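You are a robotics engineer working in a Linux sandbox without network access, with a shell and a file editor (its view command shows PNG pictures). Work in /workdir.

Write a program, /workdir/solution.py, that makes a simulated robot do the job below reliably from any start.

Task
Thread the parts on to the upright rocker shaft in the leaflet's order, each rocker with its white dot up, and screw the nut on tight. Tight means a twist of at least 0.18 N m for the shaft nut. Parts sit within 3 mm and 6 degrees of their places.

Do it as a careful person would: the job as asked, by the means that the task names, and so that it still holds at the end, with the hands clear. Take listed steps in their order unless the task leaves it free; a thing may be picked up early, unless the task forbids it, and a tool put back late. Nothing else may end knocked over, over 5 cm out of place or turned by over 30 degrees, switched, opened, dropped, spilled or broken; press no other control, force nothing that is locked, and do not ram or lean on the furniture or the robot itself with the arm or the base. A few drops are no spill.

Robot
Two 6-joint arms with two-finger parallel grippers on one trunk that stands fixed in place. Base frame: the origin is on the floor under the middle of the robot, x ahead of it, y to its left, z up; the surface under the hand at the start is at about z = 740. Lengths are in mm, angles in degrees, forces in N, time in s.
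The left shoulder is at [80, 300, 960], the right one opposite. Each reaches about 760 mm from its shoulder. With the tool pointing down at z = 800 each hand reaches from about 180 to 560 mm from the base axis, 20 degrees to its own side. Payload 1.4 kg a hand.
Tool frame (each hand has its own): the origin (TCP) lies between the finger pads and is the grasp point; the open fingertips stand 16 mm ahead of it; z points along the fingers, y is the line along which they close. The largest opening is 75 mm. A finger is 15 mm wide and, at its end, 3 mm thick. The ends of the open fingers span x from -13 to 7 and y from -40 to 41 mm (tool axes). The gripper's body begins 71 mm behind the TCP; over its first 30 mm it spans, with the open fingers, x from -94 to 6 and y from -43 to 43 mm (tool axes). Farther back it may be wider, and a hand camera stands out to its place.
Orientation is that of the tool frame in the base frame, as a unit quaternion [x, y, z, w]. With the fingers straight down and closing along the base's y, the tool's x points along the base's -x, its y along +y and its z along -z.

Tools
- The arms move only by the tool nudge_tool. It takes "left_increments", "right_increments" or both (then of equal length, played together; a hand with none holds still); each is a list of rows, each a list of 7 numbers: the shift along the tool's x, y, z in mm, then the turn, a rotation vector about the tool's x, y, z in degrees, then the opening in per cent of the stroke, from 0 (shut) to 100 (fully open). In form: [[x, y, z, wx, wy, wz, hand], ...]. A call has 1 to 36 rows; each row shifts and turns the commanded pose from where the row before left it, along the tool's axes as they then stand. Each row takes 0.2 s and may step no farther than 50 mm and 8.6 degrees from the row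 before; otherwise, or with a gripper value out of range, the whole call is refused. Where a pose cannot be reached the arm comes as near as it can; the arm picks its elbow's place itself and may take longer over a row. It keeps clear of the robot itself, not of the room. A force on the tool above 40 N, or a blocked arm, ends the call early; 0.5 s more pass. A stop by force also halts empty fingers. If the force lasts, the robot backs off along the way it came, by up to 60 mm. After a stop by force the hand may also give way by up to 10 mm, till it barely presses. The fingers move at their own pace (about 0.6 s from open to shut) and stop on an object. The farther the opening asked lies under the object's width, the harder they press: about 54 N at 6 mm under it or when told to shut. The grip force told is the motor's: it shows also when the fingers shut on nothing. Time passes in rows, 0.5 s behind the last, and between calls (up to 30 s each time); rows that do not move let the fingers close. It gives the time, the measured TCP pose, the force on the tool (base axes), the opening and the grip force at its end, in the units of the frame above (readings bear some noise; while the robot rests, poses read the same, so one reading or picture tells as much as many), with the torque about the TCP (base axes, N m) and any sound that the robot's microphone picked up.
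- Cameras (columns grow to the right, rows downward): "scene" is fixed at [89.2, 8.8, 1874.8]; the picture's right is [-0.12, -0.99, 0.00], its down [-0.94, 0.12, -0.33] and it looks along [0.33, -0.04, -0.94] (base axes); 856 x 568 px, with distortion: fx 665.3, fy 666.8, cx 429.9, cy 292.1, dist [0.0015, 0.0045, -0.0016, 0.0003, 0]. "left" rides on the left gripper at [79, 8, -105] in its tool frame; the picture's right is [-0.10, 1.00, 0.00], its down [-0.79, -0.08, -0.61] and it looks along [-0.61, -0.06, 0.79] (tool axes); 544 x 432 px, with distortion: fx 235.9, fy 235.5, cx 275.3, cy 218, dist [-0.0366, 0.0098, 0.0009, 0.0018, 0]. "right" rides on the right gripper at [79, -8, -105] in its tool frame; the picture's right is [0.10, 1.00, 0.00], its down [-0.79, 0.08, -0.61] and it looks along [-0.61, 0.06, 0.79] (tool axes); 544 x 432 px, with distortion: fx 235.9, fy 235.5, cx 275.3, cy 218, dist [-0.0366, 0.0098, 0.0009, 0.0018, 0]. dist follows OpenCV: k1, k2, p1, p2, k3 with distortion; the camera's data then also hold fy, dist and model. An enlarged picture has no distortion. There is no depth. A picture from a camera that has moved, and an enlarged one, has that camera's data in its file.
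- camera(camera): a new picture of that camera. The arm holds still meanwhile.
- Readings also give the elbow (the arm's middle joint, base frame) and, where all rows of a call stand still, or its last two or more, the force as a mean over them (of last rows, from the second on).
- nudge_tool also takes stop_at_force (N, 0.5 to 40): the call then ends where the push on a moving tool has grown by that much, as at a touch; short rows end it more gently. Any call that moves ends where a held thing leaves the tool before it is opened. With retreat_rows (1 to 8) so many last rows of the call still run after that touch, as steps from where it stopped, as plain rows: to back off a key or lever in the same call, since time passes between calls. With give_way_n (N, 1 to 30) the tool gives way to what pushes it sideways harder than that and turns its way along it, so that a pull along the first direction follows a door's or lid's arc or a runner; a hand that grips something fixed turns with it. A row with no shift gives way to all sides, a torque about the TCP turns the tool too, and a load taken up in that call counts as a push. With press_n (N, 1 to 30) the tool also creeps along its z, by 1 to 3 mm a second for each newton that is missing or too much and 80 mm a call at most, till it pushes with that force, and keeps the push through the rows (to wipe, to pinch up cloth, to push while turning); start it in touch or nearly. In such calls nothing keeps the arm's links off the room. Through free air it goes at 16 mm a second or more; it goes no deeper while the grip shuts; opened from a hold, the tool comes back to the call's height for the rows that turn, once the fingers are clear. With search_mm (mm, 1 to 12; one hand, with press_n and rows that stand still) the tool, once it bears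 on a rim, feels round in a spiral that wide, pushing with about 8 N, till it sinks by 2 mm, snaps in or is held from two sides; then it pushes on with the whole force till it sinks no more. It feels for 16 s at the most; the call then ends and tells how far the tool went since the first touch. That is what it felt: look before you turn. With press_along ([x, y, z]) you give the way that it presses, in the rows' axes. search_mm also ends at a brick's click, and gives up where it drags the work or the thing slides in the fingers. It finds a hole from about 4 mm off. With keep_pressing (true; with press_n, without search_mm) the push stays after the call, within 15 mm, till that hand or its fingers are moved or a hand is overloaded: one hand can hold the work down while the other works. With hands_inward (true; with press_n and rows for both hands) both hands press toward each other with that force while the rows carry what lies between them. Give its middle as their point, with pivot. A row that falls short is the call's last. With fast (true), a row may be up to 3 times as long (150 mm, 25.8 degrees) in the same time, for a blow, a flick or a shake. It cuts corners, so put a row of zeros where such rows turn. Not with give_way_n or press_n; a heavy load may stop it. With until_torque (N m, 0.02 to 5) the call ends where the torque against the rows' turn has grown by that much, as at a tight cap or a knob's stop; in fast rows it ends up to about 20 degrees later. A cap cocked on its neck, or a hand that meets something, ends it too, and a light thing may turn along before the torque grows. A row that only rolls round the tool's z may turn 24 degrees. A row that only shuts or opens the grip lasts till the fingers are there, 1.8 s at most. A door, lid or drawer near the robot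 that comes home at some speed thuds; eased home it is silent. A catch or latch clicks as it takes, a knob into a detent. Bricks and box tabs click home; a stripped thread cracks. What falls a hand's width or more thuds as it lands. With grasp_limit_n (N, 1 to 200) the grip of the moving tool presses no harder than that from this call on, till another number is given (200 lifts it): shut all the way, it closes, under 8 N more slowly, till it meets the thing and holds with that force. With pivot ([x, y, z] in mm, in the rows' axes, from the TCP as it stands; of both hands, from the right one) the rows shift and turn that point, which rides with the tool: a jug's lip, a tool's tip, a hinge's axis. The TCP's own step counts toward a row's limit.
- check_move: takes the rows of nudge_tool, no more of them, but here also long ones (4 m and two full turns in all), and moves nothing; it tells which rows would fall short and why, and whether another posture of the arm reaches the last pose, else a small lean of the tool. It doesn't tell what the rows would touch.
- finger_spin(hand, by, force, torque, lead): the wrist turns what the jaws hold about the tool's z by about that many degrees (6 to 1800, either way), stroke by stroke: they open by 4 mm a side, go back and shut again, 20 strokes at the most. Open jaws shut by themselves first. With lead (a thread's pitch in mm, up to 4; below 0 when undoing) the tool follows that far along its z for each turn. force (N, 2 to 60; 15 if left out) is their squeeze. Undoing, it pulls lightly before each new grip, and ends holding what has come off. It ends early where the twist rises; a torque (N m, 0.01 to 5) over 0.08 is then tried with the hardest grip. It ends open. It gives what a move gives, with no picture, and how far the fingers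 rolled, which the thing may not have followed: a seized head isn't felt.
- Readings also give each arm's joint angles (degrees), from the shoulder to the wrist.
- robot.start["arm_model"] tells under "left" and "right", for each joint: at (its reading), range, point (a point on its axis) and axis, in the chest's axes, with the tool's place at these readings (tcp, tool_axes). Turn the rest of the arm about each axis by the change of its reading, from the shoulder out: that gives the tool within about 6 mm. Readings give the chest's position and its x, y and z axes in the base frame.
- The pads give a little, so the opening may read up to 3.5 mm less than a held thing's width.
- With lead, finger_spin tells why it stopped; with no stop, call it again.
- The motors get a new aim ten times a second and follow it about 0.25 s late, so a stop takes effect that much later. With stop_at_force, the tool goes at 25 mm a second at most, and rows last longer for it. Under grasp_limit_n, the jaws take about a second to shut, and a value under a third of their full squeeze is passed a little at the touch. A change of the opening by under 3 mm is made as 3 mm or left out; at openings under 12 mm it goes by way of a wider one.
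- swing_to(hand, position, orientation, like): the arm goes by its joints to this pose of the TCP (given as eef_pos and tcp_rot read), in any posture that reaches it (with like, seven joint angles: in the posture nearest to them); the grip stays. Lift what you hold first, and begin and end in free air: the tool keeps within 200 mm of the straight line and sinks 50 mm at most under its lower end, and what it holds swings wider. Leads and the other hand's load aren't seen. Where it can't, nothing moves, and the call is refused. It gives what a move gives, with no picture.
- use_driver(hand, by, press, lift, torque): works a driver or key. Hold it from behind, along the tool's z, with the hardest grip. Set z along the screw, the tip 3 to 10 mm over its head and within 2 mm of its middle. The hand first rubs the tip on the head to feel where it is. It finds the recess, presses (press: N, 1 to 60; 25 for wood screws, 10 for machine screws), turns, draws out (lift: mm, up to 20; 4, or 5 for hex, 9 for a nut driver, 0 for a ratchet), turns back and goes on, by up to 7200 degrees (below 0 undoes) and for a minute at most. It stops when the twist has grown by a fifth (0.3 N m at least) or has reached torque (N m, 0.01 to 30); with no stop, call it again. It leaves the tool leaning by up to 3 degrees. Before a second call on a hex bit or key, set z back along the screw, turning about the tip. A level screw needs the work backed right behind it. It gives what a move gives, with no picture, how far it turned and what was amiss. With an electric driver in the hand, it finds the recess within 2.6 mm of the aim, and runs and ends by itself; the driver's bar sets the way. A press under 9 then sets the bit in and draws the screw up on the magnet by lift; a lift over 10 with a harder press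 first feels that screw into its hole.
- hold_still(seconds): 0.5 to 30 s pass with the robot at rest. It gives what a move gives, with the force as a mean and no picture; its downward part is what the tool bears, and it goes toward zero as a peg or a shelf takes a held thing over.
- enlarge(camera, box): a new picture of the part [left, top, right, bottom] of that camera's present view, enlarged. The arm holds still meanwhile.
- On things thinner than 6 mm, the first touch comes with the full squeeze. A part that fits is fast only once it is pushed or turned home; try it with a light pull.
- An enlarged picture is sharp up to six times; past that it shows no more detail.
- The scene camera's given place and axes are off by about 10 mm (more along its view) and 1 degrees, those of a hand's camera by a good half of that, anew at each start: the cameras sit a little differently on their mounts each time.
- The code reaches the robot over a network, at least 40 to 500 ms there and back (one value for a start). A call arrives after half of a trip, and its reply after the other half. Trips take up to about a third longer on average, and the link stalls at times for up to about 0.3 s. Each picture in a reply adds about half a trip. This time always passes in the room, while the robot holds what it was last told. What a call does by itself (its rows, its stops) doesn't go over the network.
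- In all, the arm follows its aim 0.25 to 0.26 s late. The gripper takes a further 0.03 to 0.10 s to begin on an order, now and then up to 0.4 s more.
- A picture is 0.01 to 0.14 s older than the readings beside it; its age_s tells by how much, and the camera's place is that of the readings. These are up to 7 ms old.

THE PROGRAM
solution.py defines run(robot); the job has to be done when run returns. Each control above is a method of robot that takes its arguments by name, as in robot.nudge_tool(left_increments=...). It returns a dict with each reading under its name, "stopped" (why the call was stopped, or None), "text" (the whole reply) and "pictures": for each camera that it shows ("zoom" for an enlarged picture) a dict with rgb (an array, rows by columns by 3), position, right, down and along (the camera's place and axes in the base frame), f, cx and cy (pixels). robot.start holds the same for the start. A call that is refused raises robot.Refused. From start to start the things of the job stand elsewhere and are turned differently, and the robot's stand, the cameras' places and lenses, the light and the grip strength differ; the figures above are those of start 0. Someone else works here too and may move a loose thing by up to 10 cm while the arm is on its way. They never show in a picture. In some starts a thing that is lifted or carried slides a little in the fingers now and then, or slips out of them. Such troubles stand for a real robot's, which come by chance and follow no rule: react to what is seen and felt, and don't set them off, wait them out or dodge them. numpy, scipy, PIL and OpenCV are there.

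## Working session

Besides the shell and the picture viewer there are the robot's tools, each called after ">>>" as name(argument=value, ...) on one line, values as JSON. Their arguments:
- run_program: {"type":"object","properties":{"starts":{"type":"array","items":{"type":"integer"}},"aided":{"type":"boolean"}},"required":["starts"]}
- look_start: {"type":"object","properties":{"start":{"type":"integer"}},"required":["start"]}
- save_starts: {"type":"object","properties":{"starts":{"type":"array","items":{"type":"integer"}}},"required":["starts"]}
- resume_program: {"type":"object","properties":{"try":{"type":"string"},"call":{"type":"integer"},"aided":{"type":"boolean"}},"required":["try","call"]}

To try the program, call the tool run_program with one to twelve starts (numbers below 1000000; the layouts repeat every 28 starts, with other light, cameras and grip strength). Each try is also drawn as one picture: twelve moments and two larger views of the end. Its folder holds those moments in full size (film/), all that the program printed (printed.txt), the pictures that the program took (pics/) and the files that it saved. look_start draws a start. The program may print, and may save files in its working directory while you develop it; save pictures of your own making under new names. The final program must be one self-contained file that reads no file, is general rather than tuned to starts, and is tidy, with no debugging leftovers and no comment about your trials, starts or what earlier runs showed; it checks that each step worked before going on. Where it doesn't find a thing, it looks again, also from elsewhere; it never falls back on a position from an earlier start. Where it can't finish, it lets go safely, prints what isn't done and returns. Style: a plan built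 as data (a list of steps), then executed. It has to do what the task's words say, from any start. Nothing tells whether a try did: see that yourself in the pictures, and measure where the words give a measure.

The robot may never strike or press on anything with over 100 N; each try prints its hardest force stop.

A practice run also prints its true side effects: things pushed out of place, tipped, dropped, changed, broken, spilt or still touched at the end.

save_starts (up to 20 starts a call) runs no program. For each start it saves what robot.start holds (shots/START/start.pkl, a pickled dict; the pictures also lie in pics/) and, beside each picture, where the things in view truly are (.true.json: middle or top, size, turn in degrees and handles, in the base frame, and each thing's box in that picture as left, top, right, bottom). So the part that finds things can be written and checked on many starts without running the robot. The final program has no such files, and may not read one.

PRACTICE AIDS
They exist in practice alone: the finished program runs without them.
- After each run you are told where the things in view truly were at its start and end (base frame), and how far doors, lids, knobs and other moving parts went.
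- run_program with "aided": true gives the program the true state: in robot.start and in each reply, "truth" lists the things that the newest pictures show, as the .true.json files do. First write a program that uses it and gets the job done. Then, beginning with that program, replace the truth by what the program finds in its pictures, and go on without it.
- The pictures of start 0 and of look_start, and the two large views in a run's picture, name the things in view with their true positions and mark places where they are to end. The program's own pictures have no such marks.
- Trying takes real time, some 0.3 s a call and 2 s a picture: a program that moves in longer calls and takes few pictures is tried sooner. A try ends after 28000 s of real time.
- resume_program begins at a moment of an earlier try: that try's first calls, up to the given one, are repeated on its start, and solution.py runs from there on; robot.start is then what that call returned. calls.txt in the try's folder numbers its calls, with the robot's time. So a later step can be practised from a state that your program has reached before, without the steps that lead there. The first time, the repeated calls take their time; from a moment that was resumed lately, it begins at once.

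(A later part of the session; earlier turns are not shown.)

```bash
cd /workdir && ls && wc -l src/*.py && cat build.sh && cat src/k_job.py
```

```text
C2.pkl
W.pkl
__pycache__
base0.py
body.pkl
build.sh
dbg.py
dbg2.py
dev.py
ed.py
exp.py
exp_nut.py
exp_nut2.py
exp_thread.py
fr.pkl
kin0.py
kin_12.pkl
kin_14.pkl
kin_2.pkl
kinres.pkl
lg.sh
lib0.py
meas.py
meas2.py
mk.py
mont.py
o1.txt
o2.txt
pics
resume.sh
runs
shots
solution.py
src
src_v1
src_v2
src_v3
start0
t1.py
t10.py
t11.py
t12.py
t13.py
t14.py
t15.py
t16.py
t17.py
t18.py
t19.py
t2.py
t20.py
t21.py
t22.py
t23.py
t24.py
t25.py
t26.py
t27.py
t3.py
t30.py
t31.py
t4.py
t40.py
t41.py
t42.py
t43.py
t44.py
t45.py
t46.py
t5.py
t50.py
t51.py
t52.py
t53.py
t6.py
t7.py
t8.py
t9.py
tune.py
view
   87 src/a_geom.py
  160 src/b_shapes.py
  180 src/c_fit.py
   67 src/d_reach.py
  104 src/e_room.py
  296 src/f_arm.py
   93 src/g_chart.py
  100 src/h_kinds.py
  152 src/i_bench.py
  213 src/j_plan.py
  470 src/k_job.py
 1922 total
#!/bin/bash
cd /workdir; if [ "$1" = exp ]; then cat src/[a-y]_*.py dbg.py exp.py > solution.py; elif [ "$1" = dbg ]; then cat src/[a-y]_*.py dbg.py dbg2.py > solution.py; else cat src/[a-y]_*.py > solution.py; fi; python3 -m py_compile solution.py


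# ---------------------------------------------------------------- the job

PLATE_VIEWS = [(0, 170, 170, 10), (-40, 150, 230, 25), (40, 150, 230, 25), (0, 110, 245, 35)]
FULL, LIGHT, GUIDING = 200, 6, 15     # grips, N
LOOKOUTS = [(230, 5, 50, 0, 13, 0), (230, -40, 50, 0, 13, 0), (380, -25, 70, 0, 26, 0)]     # polar, of the left hand
PITCH = 1.5
SNUG, TIGHT, TWIST, TWIST_PER_DEGREE = 0.15, 0.27, 0.33, 0.0034      # N m, as read: the joints add a little


def steps_between(start, end, pitch):
    return np.linspace(start, end, int(np.max(np.abs(np.subtract(end, start)) / pitch)) + 2)[1:]


class Job:
    def __init__(self, robot):
        self.robot, self.bench = robot, Bench(robot)
        self.arms = [Arm(robot, name) for name in SIDES]
        self.tried = []     # the holds that have been tried for the part that is due
        self.regrips, self.twist = 0, 0.0

    # -- getting ready

    def clear_view(self):
        for arm in self.arms:
            start = to_polar(arm.side, arm.pose)
            arm.glide([[*start[:2], 50, 0, 35, 0], [230, start[1], 50, 0, 20, 0], self.parking(arm)])

    @staticmethod
    def parking(arm):
        return np.array([230, 80 * arm.side, 50, 0, 20, 0])

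    def is_parked(self, arm):
        return norm(arm.miss(from_polar(arm.side, self.parking(arm))[0])[:3]) < 50

    def park(self, arm):
        if not self.is_parked(arm):
            arm.travel(from_polar(arm.side, self.parking(arm))[0], self.bench.room())

    def look_around(self, notice):
        """Holds each hand's camera high over the bench, for what the scene camera does not show."""
        for arm in self.arms:
            arm.open_to(75)
            for lookout in LOOKOUTS:
                arm.glide([np.multiply(lookout, [1, arm.side, 1, 1, 1, 1])])
                notice(arm)
            arm.glide([self.parking(arm)])

    def find_shaft(self):
        bench = self.bench
        if not bench.find_plate([Chart(bench.overview())]):
            charts = []
            self.look_around(lambda arm: charts.append(Chart(arm.overview())))
            if not bench.find_plate(charts):
                raise Trouble("the plate with the shaft is not to be seen")
        bench.survey()

    def calibrate_arms(self):
        for arm in self.arms:
            self.calibrate(arm)
            self.park(arm)

    def calibrate(self, arm):
        """Looks at the plate and its shaft from several sides to learn how far the arm's readings are off."""
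        plate, room = self.bench.plate, self.bench.room()
        corners = carry(plate, np.vstack([SLAB, ROD]))
        sightings = 0
        for slant, distance, height, lean in PLATE_VIEWS:
            heading = to_polar(arm.side, plate)[1] + slant
            places = [plate[:3, 3] + turn(UP * heading) @ [-distance - more, 0, height] for more in range(0, 200, 20)]
            views = hand_pose(places, heading, lean)
            views = views[ease(arm, views[:, None], room, 75) > 6]
            if len(views) and arm.route(views[0], room, 22) is not None:
                arm.travel(views[0], room)
                if sightings < 2:
                    arm.calibrate_camera()
                exact = spread(*np.zeros(6))
                sightings += arm.find(arm.view(corners, exact), FIXTURE, plate, exact, 0.45, (), 60) is not None
        if not sightings:
            raise Trouble(f"the {arm.name} hand's camera does not find the plate")

    def make_room(self):
        """Gets parts that lie hard by the shaft into the open before the stack stands in the way."""
        for _ in range(6):
            self.bench.survey()
            choice = eviction(self.bench, self.arms)
            if choice is None:
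                break
            getattr(self, choice.how)(choice)

    # -- on the bench

    def come_down(self, choice, height, opening):
        """Brings the fingertips on to the axis of a loose part, looking at it twice on the way."""
        part, (arm, slant, lean, _) = choice.part, choice.hold
        kind, room = part.kind, self.bench.room_without(part)
        arm.open_to(WIDE, grasp_limit_n=FULL)
        arm.travel(hand_on(part.frame, height + HOVER, slant, lean), self.bench.room())
        self.bench.parts.remove(part)
        for above, doubt in ((16, spread(6, 6, 0.5, 0.3, 0.3, 3)), (0, spread(1, 1, 0.5, 0.3, 0.3, 1))):
            frame = arm.find(arm.view(part.corners, doubt), kind.solids, part.frame, doubt, 0.42)
            if frame is None:
                raise Trouble(f"the {kind.name} is not where it lay")
            part.frame = level(frame[:3, 3], yaw_of(frame if kind.sides else part.frame))
            if bench_ease([choice.hold], part.frame, height, opening, room)[0] < -4:
                raise Trouble(f"the {kind.name} lies otherwise than it did")
            if arm.opening > opening + 5:
                arm.open_to(opening)
            arm.move([hand_on(part.frame, height + above, slant, lean)], 10.0)
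        arm.settle(hand_on(part.frame, height, slant, lean), (2.0, 2.0, 1.5))

    def pick(self, choice):
        arm = choice.hold.arm
        self.come_down(choice, choice.part.kind.grip_height, WIDE)
        self.take_hold(arm, choice.part, FULL)
        arm.move([moved(arm.pose, HOVER * UP)], 12.0)
        self.check_load(arm)

    @staticmethod
    def take_hold(arm, part, force):
        kind, held = part.kind, inverse(arm.pose) @ part.frame
        held[1, 3] = -held[1, 2] * kind.grip_height
        arm.open_to(0, grasp_limit_n=force)
        if not kind.width - 5 < arm.opening < kind.width + 3:
            raise Trouble(f"the fingers have not got the {kind.name} by its hub")
        arm.load = Part(kind, held)

    @staticmethod
    def check_load(arm):
        if arm.opening < arm.load.kind.width - 8:
            raise Trouble(f"the {arm.load.kind.name} has left the fingers")

    def see_load(self, arm, also=(), screens=()):
        """Measures how the part sits in the hand; gives the picture, which takes in some more points."""
        self.check_load(arm)
        kind, heading = arm.load.kind, yaw_of(arm.pose) + 180
        picture = arm.picture(np.vstack([carry(arm.pose, arm.load.corners), *also]), 10)
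        expected = arm.load_pose
        expected = moved(expected, -arm.pose[:3, 1] * carry(arm.load.frame, kind.grip_height * UP)[1])
        screens = arm.hand_solids() + list(screens)
        for slip in (1, 3):
            doubt = turned_spread(heading, 2 * slip, 0.3, 2 * slip, 1, 5 * slip, 5 * slip)
            fit = locate(picture, kind.solids, expected, doubt, screens, 40 * slip)
            if fit.quality > 0.5:
                break
        if fit.quality < 0.3:
            raise Trouble(f"the {kind.name} is not to be made out in the hand")
        arm.load.frame = inverse(arm.pose) @ fit.frame
        return picture

    @staticmethod
    def bearing_at(arm, frame):
        """The pose of the hand that has its load in this pose."""
        return frame @ inverse(arm.load.frame)

    def lay_down(self, arm, place):
        arm.travel(self.bearing_at(arm, moved(place, HOVER * UP)), self.bench.room())
        self.see_load(arm)
        arm.move([self.bearing_at(arm, moved(place, 6 * UP))], 12.0)
        arm.move([self.bearing_at(arm, moved(place, -1 * UP))], 3.0, free=False)
        self.let_go(arm, WIDE)
        arm.move([moved(arm.pose, HOVER * UP)], 12.0)

    @staticmethod
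    def let_go(arm, opening):
        arm.load = None
        arm.open_to(opening)

    def lay(self, choice):
        self.pick(choice)
        self.lay_down(choice.hold.arm, choice.goal)
        self.park(choice.hold.arm)

    def slide(self, choice):
        part, (arm, slant, lean, _) = choice.part, choice.hold
        self.come_down(choice, part.kind.height + 1, 0)
        end = level([*choice.goal[:2, 3], part.frame[2, 3]], yaw_of(part.frame))
        arm.move([hand_on(frame, part.kind.height + 1, slant, lean) for frame in
                  (pose(place, end[:3, :3]) for place in steps_between(part.frame[:3, 3], end[:3, 3], 8))], 10.0)
        arm.move([moved(arm.pose, HOVER * UP)], 10.0)
        self.park(arm)

    def seek(self, kind):
        """The loose parts of this kind."""
        bench = self.bench
        bench.survey()
        if not bench.loose(kind):
            bench.strangers = []
            bench.survey()
        if not bench.loose(kind):
            bench.strangers = []
            self.look_around(lambda arm: bench.note_lumps(bench.chart(arm.overview()), arm.picture))
        if not bench.loose(kind):
            raise Trouble(f"no {kind.name} is to be seen")
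        return bench.loose(kind)

    def fetch(self, kind):
        """Gets a part of this kind into a hand, in a hold that can take it to its seat."""
        for _ in range(6):
            choice = choose(self.bench, self.arms, self.seek(kind), self.tried)
            self.tried.append(choice.hold)
            if choice.how == "take":
                self.pick(choice)
                return choice.hold, choice.goal
            getattr(self, choice.how)(choice)
            self.tried.pop()
        raise Trouble(f"no good hold on a {kind.name} was found")

    # -- on the shaft

    def see_shaft(self, arm, height):
        """Measures the load and, about this height, the shaft; gives the place of the shaft's foot as it seems."""
        bench = self.bench
        centre = bench.on_shaft(height)
        below = [moved(centre, rise * UP)[:3, 3] for rise in (-45, 0)]
        picture = self.see_load(arm, below, placed(shaft(), bench.plate))
        solids = placed(shaft(bench.seat), bench.plate)
        if height < bench.seat + 40:
            solids += bench.stack[-1].solids if bench.stack else placed(plate(), bench.plate)
        solids = [(solid, inverse(centre) @ frame) for solid, frame in solids]
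        screens = arm.hand_solids() + Part(arm.load.kind, arm.load_pose).solids
        frame = arm.find(picture, solids, centre, spread(*np.zeros(6)), 0.2, screens, 8)
        if frame is None:
            raise Trouble("the shaft is not to be made out")
        return frame[:3, 3] - height * UP

    def aim_at_tip(self, arm, heading):
        """Brings the load just over the tip; gives its pose there, taken down to the shaft's foot."""
        for height in (10, 4):
            foot = level(self.see_shaft(arm, TIP), self.yaw_for(arm, heading))
            target = self.bearing_at(arm, moved(foot, (TIP + height) * UP))
            if arm.freedom(target[None])[0] < -4:
                raise Trouble(f"the {arm.load.kind.name} has turned in the fingers")
            arm.move([target], 6.0)
        arm.settle(target, (1.5, 1.5, 6))
        return foot

    def mount(self, arm, heading, height, slack):
        """Sets the load on the shaft at a height under the tip, and aims anew whenever it catches."""
        over_tip = level(self.bench.on_shaft(OVER_TIP)[:3, 3], self.yaw_for(arm, heading))
        arm.travel(self.bearing_at(arm, over_tip), self.bench.room())
        for _ in range(4):
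            foot = self.aim_at_tip(arm, heading)
            if self.sink(arm, foot, height, 2.5, slack):
                return foot
            arm.move([self.bearing_at(arm, moved(foot, OVER_TIP * UP))], 6.0)
        raise Trouble(f"the {arm.load.kind.name} does not go on to the shaft")

    @staticmethod
    def yaw_for(arm, heading):
        """The yaw that the load has when it is level and the hand has this heading."""
        return heading + 90 - np.degrees(np.arctan2(arm.load.frame[1, 1], arm.load.frame[1, 0]))

    def sink(self, arm, foot, height, step, slack):
        """Takes the load down the shaft to a height; tells whether it has got there."""
        target = self.bearing_at(arm, moved(foot, height * UP))
        start = arm.pose[2, 3] - target[2, 3]
        arm.move([moved(target, rise * UP) for rise in steps_between(start, 0, step)], step + 3, free=False)
        if arm.miss(target)[2] < -slack:
            arm.move([moved(target, 0.8 * max(arm.miss(target)[2], -10) * UP)], step + 3, free=False)
        self.check_load(arm)
        return arm.miss(target)[2] >= -slack

    def lower(self, arm, foot, height, step, slack):
        """Sinks the load to a height; where it jams, it is eased up and centred on the shaft anew."""
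        for _ in range(3):
            if self.sink(arm, foot, height, step, slack):
                return
            arm.move([moved(arm.pose, 4 * UP)], 4.0, free=False)
            foot = level(self.see_shaft(arm, arm.load_pose[2, 3] - TABLE), yaw_of(foot))
        raise Trouble(f"the {arm.load.kind.name} does not go down the shaft")

    def lean_back(self, arm, frame, lean):
        """Lets the load, which the shaft keeps level, turn between the fingers while the hand leans further."""
        start = self.bearing_at(arm, frame)
        centre = frame[:3, 3] + arm.load.kind.grip_height * UP
        angles = steps_between(0, to_polar(arm.side, start)[4] - lean, 3.0)
        poses = [swung(start, centre, start[:3, 1] * angle) for angle in angles]
        arm.open_to(0, grasp_limit_n=LIGHT)
        arm.move(poses, 7.0, free=False)
        arm.load.frame = inverse(poses[-1]) @ frame
        arm.open_to(0, grasp_limit_n=GUIDING)

    def swing(self, arm, frame, angle):
        arm.move([self.bearing_at(arm, moved(frame, spin=UP * part)) for part in steps_between(0, angle, 5.0)],
                 12.0, free=False)

    def leave_seat(self, arm):
        self.let_go(arm, arm.load.kind.width + 14)
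        arm.move([backed_off(arm.pose)], 10.0)
        self.park(arm)

    def thread(self, kind):
        bench = self.bench
        (arm, _, lean, _), course = self.fetch(kind)
        foot = self.mount(arm, course.first, TIP - 9, 5.0)
        middle = max(LEAN_HEIGHT, bench.seat + 3)
        self.lower(arm, foot, middle, 4.0, 6.0)
        if course.lean != lean:
            self.lean_back(arm, moved(foot, middle * UP), course.lean)
        if kind.sides:
            self.swing(arm, moved(foot, middle * UP), wrap(bench.seat_yaw - yaw_of(foot)))
            foot = level(foot[:3, 3], bench.seat_yaw)
            for above in (course.drop + 16, course.drop + 5):
                self.lower(arm, foot, min(middle, bench.seat + above), 10.0, 8.0)
                foot = level(self.see_shaft(arm, bench.seat), bench.seat_yaw)
        self.lower(arm, foot, bench.seat + course.drop + 0.5, 4.0, 6.0)
        self.leave_seat(arm)

    def is_threaded(self, kind):
        self.bench.newest, self.regrips = self.bench.find_on_shaft(kind), 0
        if self.bench.newest:
            self.tried = []
        return self.bench.newest is not None

    def see_on_shaft(self, arm, part):
        """The pose of a part on the shaft, as it seems to an empty hand."""
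        doubt = spread(0.3, 0.3, 1.5, 1, 1, 1)
        screens = placed(shaft(), self.bench.plate)
        frame = arm.find(arm.view(part.corners, doubt), part.kind.solids, part.frame, doubt, 0.35, screens)
        if frame is None:
            raise Trouble(f"the {part.kind.name} is not to be made out on the shaft")
        return level(frame[:3, 3], yaw_of(part.frame))

    def amiss(self):
        """Whether the newest part is too far from its place; a little more passes once it has been put right."""
        part, slack = self.bench.newest, 0.8 * min(self.regrips, 4)
        askew = abs(wrap(yaw_of(part.frame) - self.bench.seat_yaw)) if part.kind.sides else 0
        return askew > 2.2 + slack or part.frame[2, 3] - TABLE - self.bench.seat > 3.5 + slack

    def put_right(self, kind):
        """Takes the newest part by its hub once more, if need be, to turn it to its place and push it home."""
        if not self.amiss():
            return
        bench, part = self.bench, self.bench.newest
        self.regrips += 1
        bench.survey()
        (arm, slant, lean, _), angle = best_regrip(bench, self.arms, part)
        arm.open_to(kind.width + 18, grasp_limit_n=FULL)
        arm.travel(backed_off(hand_on(part.frame, kind.grip_height, slant, lean)), bench.room())
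        frame = self.see_on_shaft(arm, part)
        grip = hand_on(frame, kind.grip_height, slant, lean)
        arm.move([grip], 8.0)
        arm.settle(grip)
        self.take_hold(arm, Part(kind, frame), GUIDING)
        self.swing(arm, moved(frame, 2 * UP), angle)
        foot = moved(frame, (TABLE - part.frame[2, 3]) * UP, angle * UP)
        self.lower(arm, foot, bench.seat, 4.0, 6.0)
        self.leave_seat(arm)

    def is_in_place(self, kind):
        bench = self.bench
        if self.regrips:
            bench.newest = bench.find_on_shaft(kind) or bench.newest
        if self.amiss():
            return False
        bench.stack.append(Part(kind, level(bench.on_shaft(bench.seat)[:3, 3], yaw_of(bench.newest.frame))))
        bench.newest = None
        return True

    # -- the nut

    def start_nut(self, kind):
        """Sets the nut on the tip and turns it into the thread."""
        (arm, *_), course = self.fetch(kind)
        foot = self.mount(arm, course.first, THREAD_START, 4.0)
        self.swing(arm, moved(foot, (THREAD_START - 1.5) * UP), -FIRST_TURN)
        self.leave_seat(arm)

    def tighten(self, kind):
        """Runs the nut down stroke by stroke until it is snug, and then turns it on until the twist is there.

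        That last turn is brisk, since the stack creeps round for as long as the nut drags on it.
        """
        bench, nut = self.bench, self.bench.newest
        arm, lean, first, span = best_strokes(bench, self.arms)

        def around(angles, press=0.0):
            return grip_pose(nut.frame[:3, 3] + (kind.grip_height - press) * UP, first - angles, lean)

        arm.open_to(WIDE, grasp_limit_n=FULL)
        arm.travel(backed_off(around(0)), bench.room())
        nut.frame = self.see_on_shaft(arm, nut)
        arm.move([around(0)], 8.0)
        for stroke in range(int(9 * 360 / span)):
            if stroke % 4 == 0:
                nut.frame = self.see_on_shaft(arm, nut)
            arm.settle(around(0))
            self.take_hold(arm, nut, FULL)
            snug = self.twist >= SNUG
            angle = min(span, (TWIST - self.twist) / TWIST_PER_DEGREE) if snug else span
            self.twist = arm.wring(around(steps_between(0, angle, 8.0), 1.0), None if snug else SNUG)
            self.let_go(arm, WIDE)
            if self.twist >= TIGHT:
                break
            angle = wrap(first + 180 - yaw_of(arm.pose))
            nut.frame[2, 3] = max(nut.frame[2, 3] - PITCH * angle / 360, TABLE + bench.seat - 2)
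            arm.move(around(steps_between(angle, 0, 8.0)), 17.0)
        arm.move([backed_off(arm.pose)], 10.0)
        self.park(arm)

    def is_tight(self, kind):
        bench = self.bench
        bench.newest = bench.find_on_shaft(kind) or bench.newest
        return self.twist >= TIGHT and bench.newest.frame[2, 3] < TABLE + bench.seat + 3

    # -- when a step fails

    def withdraw(self, arm):
        """Lets go of what a hand holds, on the shaft or in a clearing on the bench, and parks the hand."""
        bench = self.bench
        held = arm.load is not None and arm.opening > arm.load.kind.width - 8
        at_shaft = arm.pose[2, 3] > TABLE + SEAT and bench.away(arm.pose) < 30
        if held and not (at_shaft and arm.load_pose[2, 3] < TABLE + TIP - 3):
            arm.move([moved(arm.pose, 20 * UP)], 6.0)
            self.lay_down(arm, best_clearing(bench, arm))
        else:
            self.let_go(arm, max(WIDE, arm.opening + 10) if arm.opening > 6 else 0)
            if at_shaft:
                arm.move([backed_off(arm.pose)], 10.0)
            elif arm.pose[2, 3] < TABLE + HOVER:
                arm.move([moved(arm.pose, HOVER * UP)], 10.0)
        self.park(arm)

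    def recover(self):
        for arm in self.arms if self.bench.top is not None else ():
            for _ in range(3):
                if self.is_parked(arm) or self.attempt("withdraw", self.withdraw, arm):
                    break

    def attempt(self, name, act, *things):
        """Tells whether an act went through, and says why not."""
        try:
            act(*things)
            return True
        except (Trouble, self.robot.Refused) as trouble:
            print(f"{name}: {trouble}")
            return False


Step = namedtuple("Step", "name act check things", defaults=(None, ()))
PLAN = [Step("clear the scene camera's view", Job.clear_view),
        Step("find the shaft", Job.find_shaft),
        Step("calibrate the arms", Job.calibrate_arms),
        Step("make room round the shaft", Job.make_room),
        *(step for kind in ORDER for step in (
            Step(f"thread on a {kind.name}", Job.thread, Job.is_threaded, [kind]),
            Step(f"set the {kind.name} in its place", Job.put_right, Job.is_in_place, [kind]))),
        Step("start the nut on its thread", Job.start_nut, Job.is_threaded, [NUT]),
        Step("screw the nut on tight", Job.tighten, Job.is_tight, [NUT])]
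TRIES = 5


def carry_out(job, step):
    for _ in range(TRIES):
        went_through = job.attempt(step.name, step.act, job, *step.things)
        if not went_through:
            job.recover()
        if step.check(job, *step.things) if step.check else went_through:
            return True
    return False


def run(robot):
    job = Job(robot)
    for number, step in enumerate(PLAN):
        if not carry_out(job, step):
            print("Not done:", ", ".join(step.name for step in PLAN[number:]))
            return
```

```bash
cd /workdir && cat src/f_arm.py
```

```text
# ---------------------------------------------------------------- arms

class Trouble(Exception):
    """A step did not go as it should."""


class Wire:
    """An open line of edges."""

    frame = np.eye(4)

    def __init__(self, corners):
        self.corners = corners

    def edges(self, eye, pitch):
        return [line_points(a, b, pitch) for a, b in zip(self.corners, self.corners[1:])]

    def holds(self, points):
        return np.zeros(points.shape[:-1], bool)


def error_rates(side, poses):
    """How the hand's true pose depends on errors of the joints, the arm's stand and the tool, and on sag."""
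    _, points, axes = posture(side, poses)
    tcp, tool = poses[..., None, :3, 3], np.swapaxes(poses[..., :3, :3], -1, -2)
    stand = np.eye(3) + 0 * tool

    def turns(about, through):
        return np.concatenate([np.radians(np.cross(about, tcp - through)), about], -1)

    def shifts(along):
        return np.concatenate([along, 0 * along], -1)

    levers = ((points[..., 4:5, :] - points[..., 1:4, :]) * np.cross(axes[..., 1:4, :], UP)).sum(-1) / 300
    sag = turns(axes, points)[..., 1:4, :] * (levers - [0.9, 0.6, 0.1])[..., None]
    return np.swapaxes(np.concatenate([turns(axes, points), sag, shifts(tool), turns(tool, tcp), shifts(stand),
                                       turns(stand[..., :2, :], points[..., :1, :])], -2), -1, -2)


ERROR_DOUBT = spread(1.5, 1.5, 1.5, 2.5, 2, 2, 0.6, 0.6, 1.5, 3, 2, 3, 0.6, 0.6, 0.6, 16, 14, 5, 0.8, 0.8)
LOCAL_DOUBT = spread(1.0, 1.0, 0.8, 0.2, 0.2, 0.2)


def friction(side, reading):
    """Degrees by which each joint trails its aim; at the shoulder that grows with the reach."""
    reach = norm((carry(reading, WRIST) - foot_of(side))[:2])
    return np.array([0.22, 0.0018 * reach, 0.38, 0.33, 0.35, 0.25])


class Arm:
    """One arm with its camera. It learns from its pictures how far its readings are off, and moves in true poses."""

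    def __init__(self, robot, name):
        self.robot, self.name, self.side = robot, name, SIDES[name]
        self.error, self.doubt = np.zeros(len(ERROR_DOUBT)), ERROR_DOUBT.copy()
        self.rng = np.random.default_rng(0)
        self.adrift = True        # the robot's own aim is not known exactly
        self.ways = np.zeros(6)   # the way each joint went last
        self.take(robot.start)
        self.aim, self.grip = self.reading.copy(), 100.0
        self.load = None          # the part in the hand, with its pose in the tool's frame
        self.lens = robot.start["pictures"][name]
        self.told_mount = inverse(self.reading) @ camera_pose(self.lens)
        self.mount, self.mount_quality = self.told_mount, 0.2

    def take(self, reply):
        self.reading = pose(reply[self.name + "_eef_pos"],
                            Rotation.from_quat(reply[self.name + "_tcp_rot"]).as_matrix())
        self.opening, self.torque = reply[self.name + "_opening"], reply[self.name + "_torque"]
        self.hitch = reply["stopped"] or next((why for key, why in reply.items() if "out of reach" in key), None)
        self.adrift |= bool(self.hitch)

    def offset(self, poses, readings, sign):
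        twist = sign * error_rates(self.side, readings) @ self.error
        result = poses.copy()
        result[..., :3, 3] += twist[..., :3]
        result[..., :3, :3] = Rotation.from_rotvec(twist[..., 3:], degrees=True).as_matrix() @ poses[..., :3, :3]
        return result

    @property
    def pose(self):
        return self.offset(self.reading, self.reading, 1)

    @property
    def load_pose(self):
        return self.pose @ self.load.frame

    def readings_for(self, poses):
        return self.offset(poses, self.offset(poses, poses, -1), -1)

    def freedom(self, poses):
        """For each pose the degrees left to the end of a joint, or the millimetres left to the robot's own body."""
        readings = self.readings_for(poses)
        spare = body_gap(self.side, readings)
        readings[:, 2, 3] += 5
        return np.minimum(freedom(posture(self.side, readings)[0]), spare)

    # -- moving

    def send(self, rows, **options):
        for first in range(0, len(rows), 36):
            self.take(self.robot.nudge_tool(**{self.name + "_increments": rows[first:first + 36]}, **options))
            if self.hitch:
                break
        if self.adrift:
            self.aim = self.reading.copy()
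        return not self.hitch

    def rows_to(self, aim, step):
        change = difference(aim, self.aim)
        count = int(max(norm(change[:3]) / step, norm(change[3:]) / min(step / 2, 8.5))) + 1
        rows = []
        for _ in range(count):
            back = self.aim[:3, :3].T
            rows.append([*(back @ change[:3] / count).tolist(), *(back @ change[3:] / count).tolist(), self.grip])
            self.aim = moved(self.aim, change[:3] / count, change[3:] / count)
        return rows

    def rest(self, count=1):
        return [[0.0] * 6 + [self.grip]] * count

    def leading(self, reading):
        """The aim that brings the hand to a reading against the friction of the joints."""
        signs = np.array([-self.side, 1, 1, 1, self.side, -self.side])
        lead = error_rates(self.side, reading)[:, :6] @ (signs * self.ways * friction(self.side, reading))
        return moved(reading, lead[:3], lead[3:])

    def follow(self, poses, step=40.0, free=True, **options):
        """Goes through true poses; False after a stop. A free move also shows where the robot's own aim lies."""
        readings = self.readings_for(np.array(poses))
        rows = []
        for reading, way in zip(readings, np.diff(posture(self.side, np.array([self.reading, *readings]))[0], axis=0)):
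            self.ways = np.clip(self.ways + way / 0.12, -1, 1)
            rows += self.rows_to(self.leading(reading), step)
        if not self.send(rows + self.rest(), **options):
            return False
        if free:
            lag = difference(self.leading(self.reading), self.aim) * (1.0 if self.adrift else 0.3)
            self.aim, self.adrift = moved(self.aim, lag[:3], lag[3:]), False
        return True

    def move(self, poses, step=40.0, free=True):
        if not self.follow(poses, step, free):
            raise Trouble(f"the {self.name} hand was stopped: {self.hitch}")
        if free and norm(self.miss(poses[-1])[:3]) > 25:
            raise Trouble(f"the {self.name} hand is off its way")

    def glide(self, stops):
        """Goes through polar stops that are known to be in free air."""
        self.move(sweep(self.side, np.array([to_polar(self.side, self.pose), *stops]), 28.0)[1:])

    def wring(self, poses, limit):
        """Turns the load clockwise through these poses, or up to a twist; gives the twist at the end."""
        if self.follow(poses, 17.0, free=False, **{"until_torque": limit} if limit else {}):
            return self.torque[2]
        if "torque" not in self.hitch:
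            raise Trouble(f"the {self.name} hand was stopped: {self.hitch}")
        return limit

    def miss(self, target):
        return difference(target, self.pose)

    def settle(self, target, within=(1.5, 1.5, 1.5)):
        """Tries until the hand is about so near the target along x, y and z."""
        for _ in range(5):
            if norm(self.miss(target)[:3] / within) < 1:
                return
            self.move([target], 10.0)
        if norm(self.miss(target)[:3] / within) > 4:
            raise Trouble(f"the {self.name} hand does not get to its place")

    def open_to(self, width, **options):
        self.grip = float(np.clip(width / 0.75, 0, 100))
        self.send(self.rest(), **options)

    def route(self, target, room, gap):
        """Poses along a way to the target that leaves about this gap, or None. A load stays over the bench."""
        load = [Block(self.load.corners, drawn=False)] if self.load else []
        ends = np.array([to_polar(self.side, self.pose), to_polar(self.side, target)])
        opening = max(self.opening, 0.75 * self.grip)
        end_poses = from_polar(self.side, ends)
        end_gaps = room.clearance(self.side, end_poses, opening, load)
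        least_freedom = min(self.freedom(end_poses).min() - 3, 0)
        least_inland = min(room.inland(end_poses).min() - 15, 60) if load else 0

        def free(poses):
            able = (self.freedom(poses) >= least_freedom) & (room.inland(poses) >= least_inland)
            if able.any():
                away = norm(poses[able][:, None, :3, 3] - end_poses[:, :3, 3])
                needed = np.minimum((end_gaps - 2 + 0.008 * gap * away).min(1), gap)
                able[able] = room.clearance(self.side, poses[able], opening, load) >= needed
            return able

        @functools.lru_cache(None)
        def joined(a, b):
            return all(free(sweep(self.side, stops[[a, b]], pitch)).all() for pitch in (50.0, 10.0))

        scatter = self.rng.normal([-0.4, 0, 1, 0, 0, 0], 1, (400, 6)) * [90, 14, 80, 25, 12, 0]
        stops = ends[self.rng.integers(0, 2, 400)] + scatter * self.rng.uniform(0.3, 1.5, (400, 1))
        stops = np.vstack([ends, stops[free(from_polar(self.side, stops))][:70]])
        lengths = norm((stops[:, None] - stops) * [1, 7, 1, 2, 2, 2]) + 30
        for _ in range(500):
            before, way = dijkstra(lengths, indices=1, return_predecessors=True)[1], [0]
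            while way[-1] not in (1, -9999):
                way.append(before[way[-1]])
            if way[-1] != 1:
                break
            blocked = next((leg for leg in zip(way, way[1:]) if not joined(*leg)), None)
            if blocked is None:
                return sweep(self.side, stops[way], 6.0 + gap)
            lengths[blocked] = lengths[blocked[::-1]] = 0
        return None

    def travel(self, target, room):
        for gap in (22, 22, 14, 14, 8, 4):
            way = self.route(target, room, gap)
            if way is not None:
                return self.move(way[1:])
        raise Trouble(f"there is no free way for the {self.name} hand")

    # -- looking

    def picture(self, points, margin=12.0):
        """An enlarged picture of the surroundings of some points."""
        whole = Picture(dict(self.lens, dist=None), self.pose @ self.mount)
        shot = zoom(self.robot, self.name, whole, points, margin, 4.0)
        self.reading = camera_pose(shot) @ inverse(self.told_mount)
        return Picture(shot, self.pose @ self.mount)

    def hand_solids(self):
        return placed(fingers(round(self.opening)) + [PALM], self.pose)

    def without_hand(self, picture):
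        for hull, frame in self.hand_solids():
            picture.hide(carry(frame, hull.corners))
        return picture

    def overview(self):
        shot = self.robot.camera(camera=self.name)["pictures"][self.name]
        return self.without_hand(Picture(shot, self.pose @ self.mount))

    def view(self, corners, doubt):
        """A picture, with the hand left out, of where a thing with these corners may be."""
        doubt = doubt + self.doubt_at(np.mean(corners, 0))
        return self.without_hand(self.picture(corners, 8 + 2 * np.sqrt(np.trace(doubt[:3, :3]))))

    def find(self, picture, solids, expected, doubt, least, screens=(), tries=24):
        """Fits a thing near where it is expected, and learns from that; gives its pose, or None."""
        doubt = doubt + self.doubt_at(expected[:3, 3])
        fit = locate(picture, solids, expected, doubt, screens, tries)
        if fit.quality < least:
            return None
        if surprise(fit.frame, expected, doubt) > 40:
            return fit.frame
        seen = self.learn(fit, expected, doubt)
        picture.frame = self.pose @ self.mount
        return seen

    def calibrate_camera(self):
        """Finds from the outline of the open fingers where the camera sits on the hand."""
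        shot = self.robot.enlarge(camera=self.name, box=[160, 150, 390, 330])["pictures"]["zoom"]
        picture = Picture(shot, self.told_mount)
        edges = placed([Wire((FINGER_EDGE + [0, self.opening / 2, 0]) * [1, sign, 1]) for sign in (1, -1)], np.eye(4))
        (_, start), = search(picture, edges, [pose(self.told_mount[:3, 2] * d) for d in range(-30, 31, 2)], 20)
        fit = refine([picture], edges, start, spread(9, 6, 9, 0.4, 0.4, 0.4), prior=np.eye(4))
        if fit.quality > self.mount_quality:
            self.mount, self.mount_quality = inverse(fit.frame) @ self.told_mount, fit.quality

    def rates_at(self, place):
        """How a thing at this place seems to move as the errors change."""
        rates = -error_rates(self.side, self.reading)
        rates[:3] += np.radians(np.cross(rates[3:].T, place - self.pose[:3, 3])).T
        return rates

    def doubt_at(self, place):
        rates = self.rates_at(place)
        return rates @ self.doubt @ rates.T + LOCAL_DOUBT

    def learn(self, fit, expected, doubt):
        """Corrects the errors from where a thing was seen; gives its pose as it seems after that."""
        in_hand = inverse(self.pose) @ fit.frame
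        gain = self.doubt @ self.rates_at(expected[:3, 3]).T @ np.linalg.inv(doubt)
        self.error = self.error + gain @ difference(fit.frame, expected)
        self.doubt = self.doubt - gain @ (doubt - fit.doubt) @ gain.T
        return self.pose @ in_hand


def zoom(robot, camera, whole, points, margin, most):
    pixels = whole.project(points)
    half = (np.ptp(pixels, axis=0) / 2 + margin * whole.scale(np.mean(points, 0))) / whole.size
    half = np.clip(half.max(), 0.5 / most, 0.5) * whole.size
    middle = np.clip((pixels.min(0) + pixels.max(0)) / 2, half, whole.size - half)
    corners = np.r_[middle - half, middle + half].round().astype(int).tolist()
    return robot.enlarge(camera=camera, box=corners)["pictures"]["zoom"]
```

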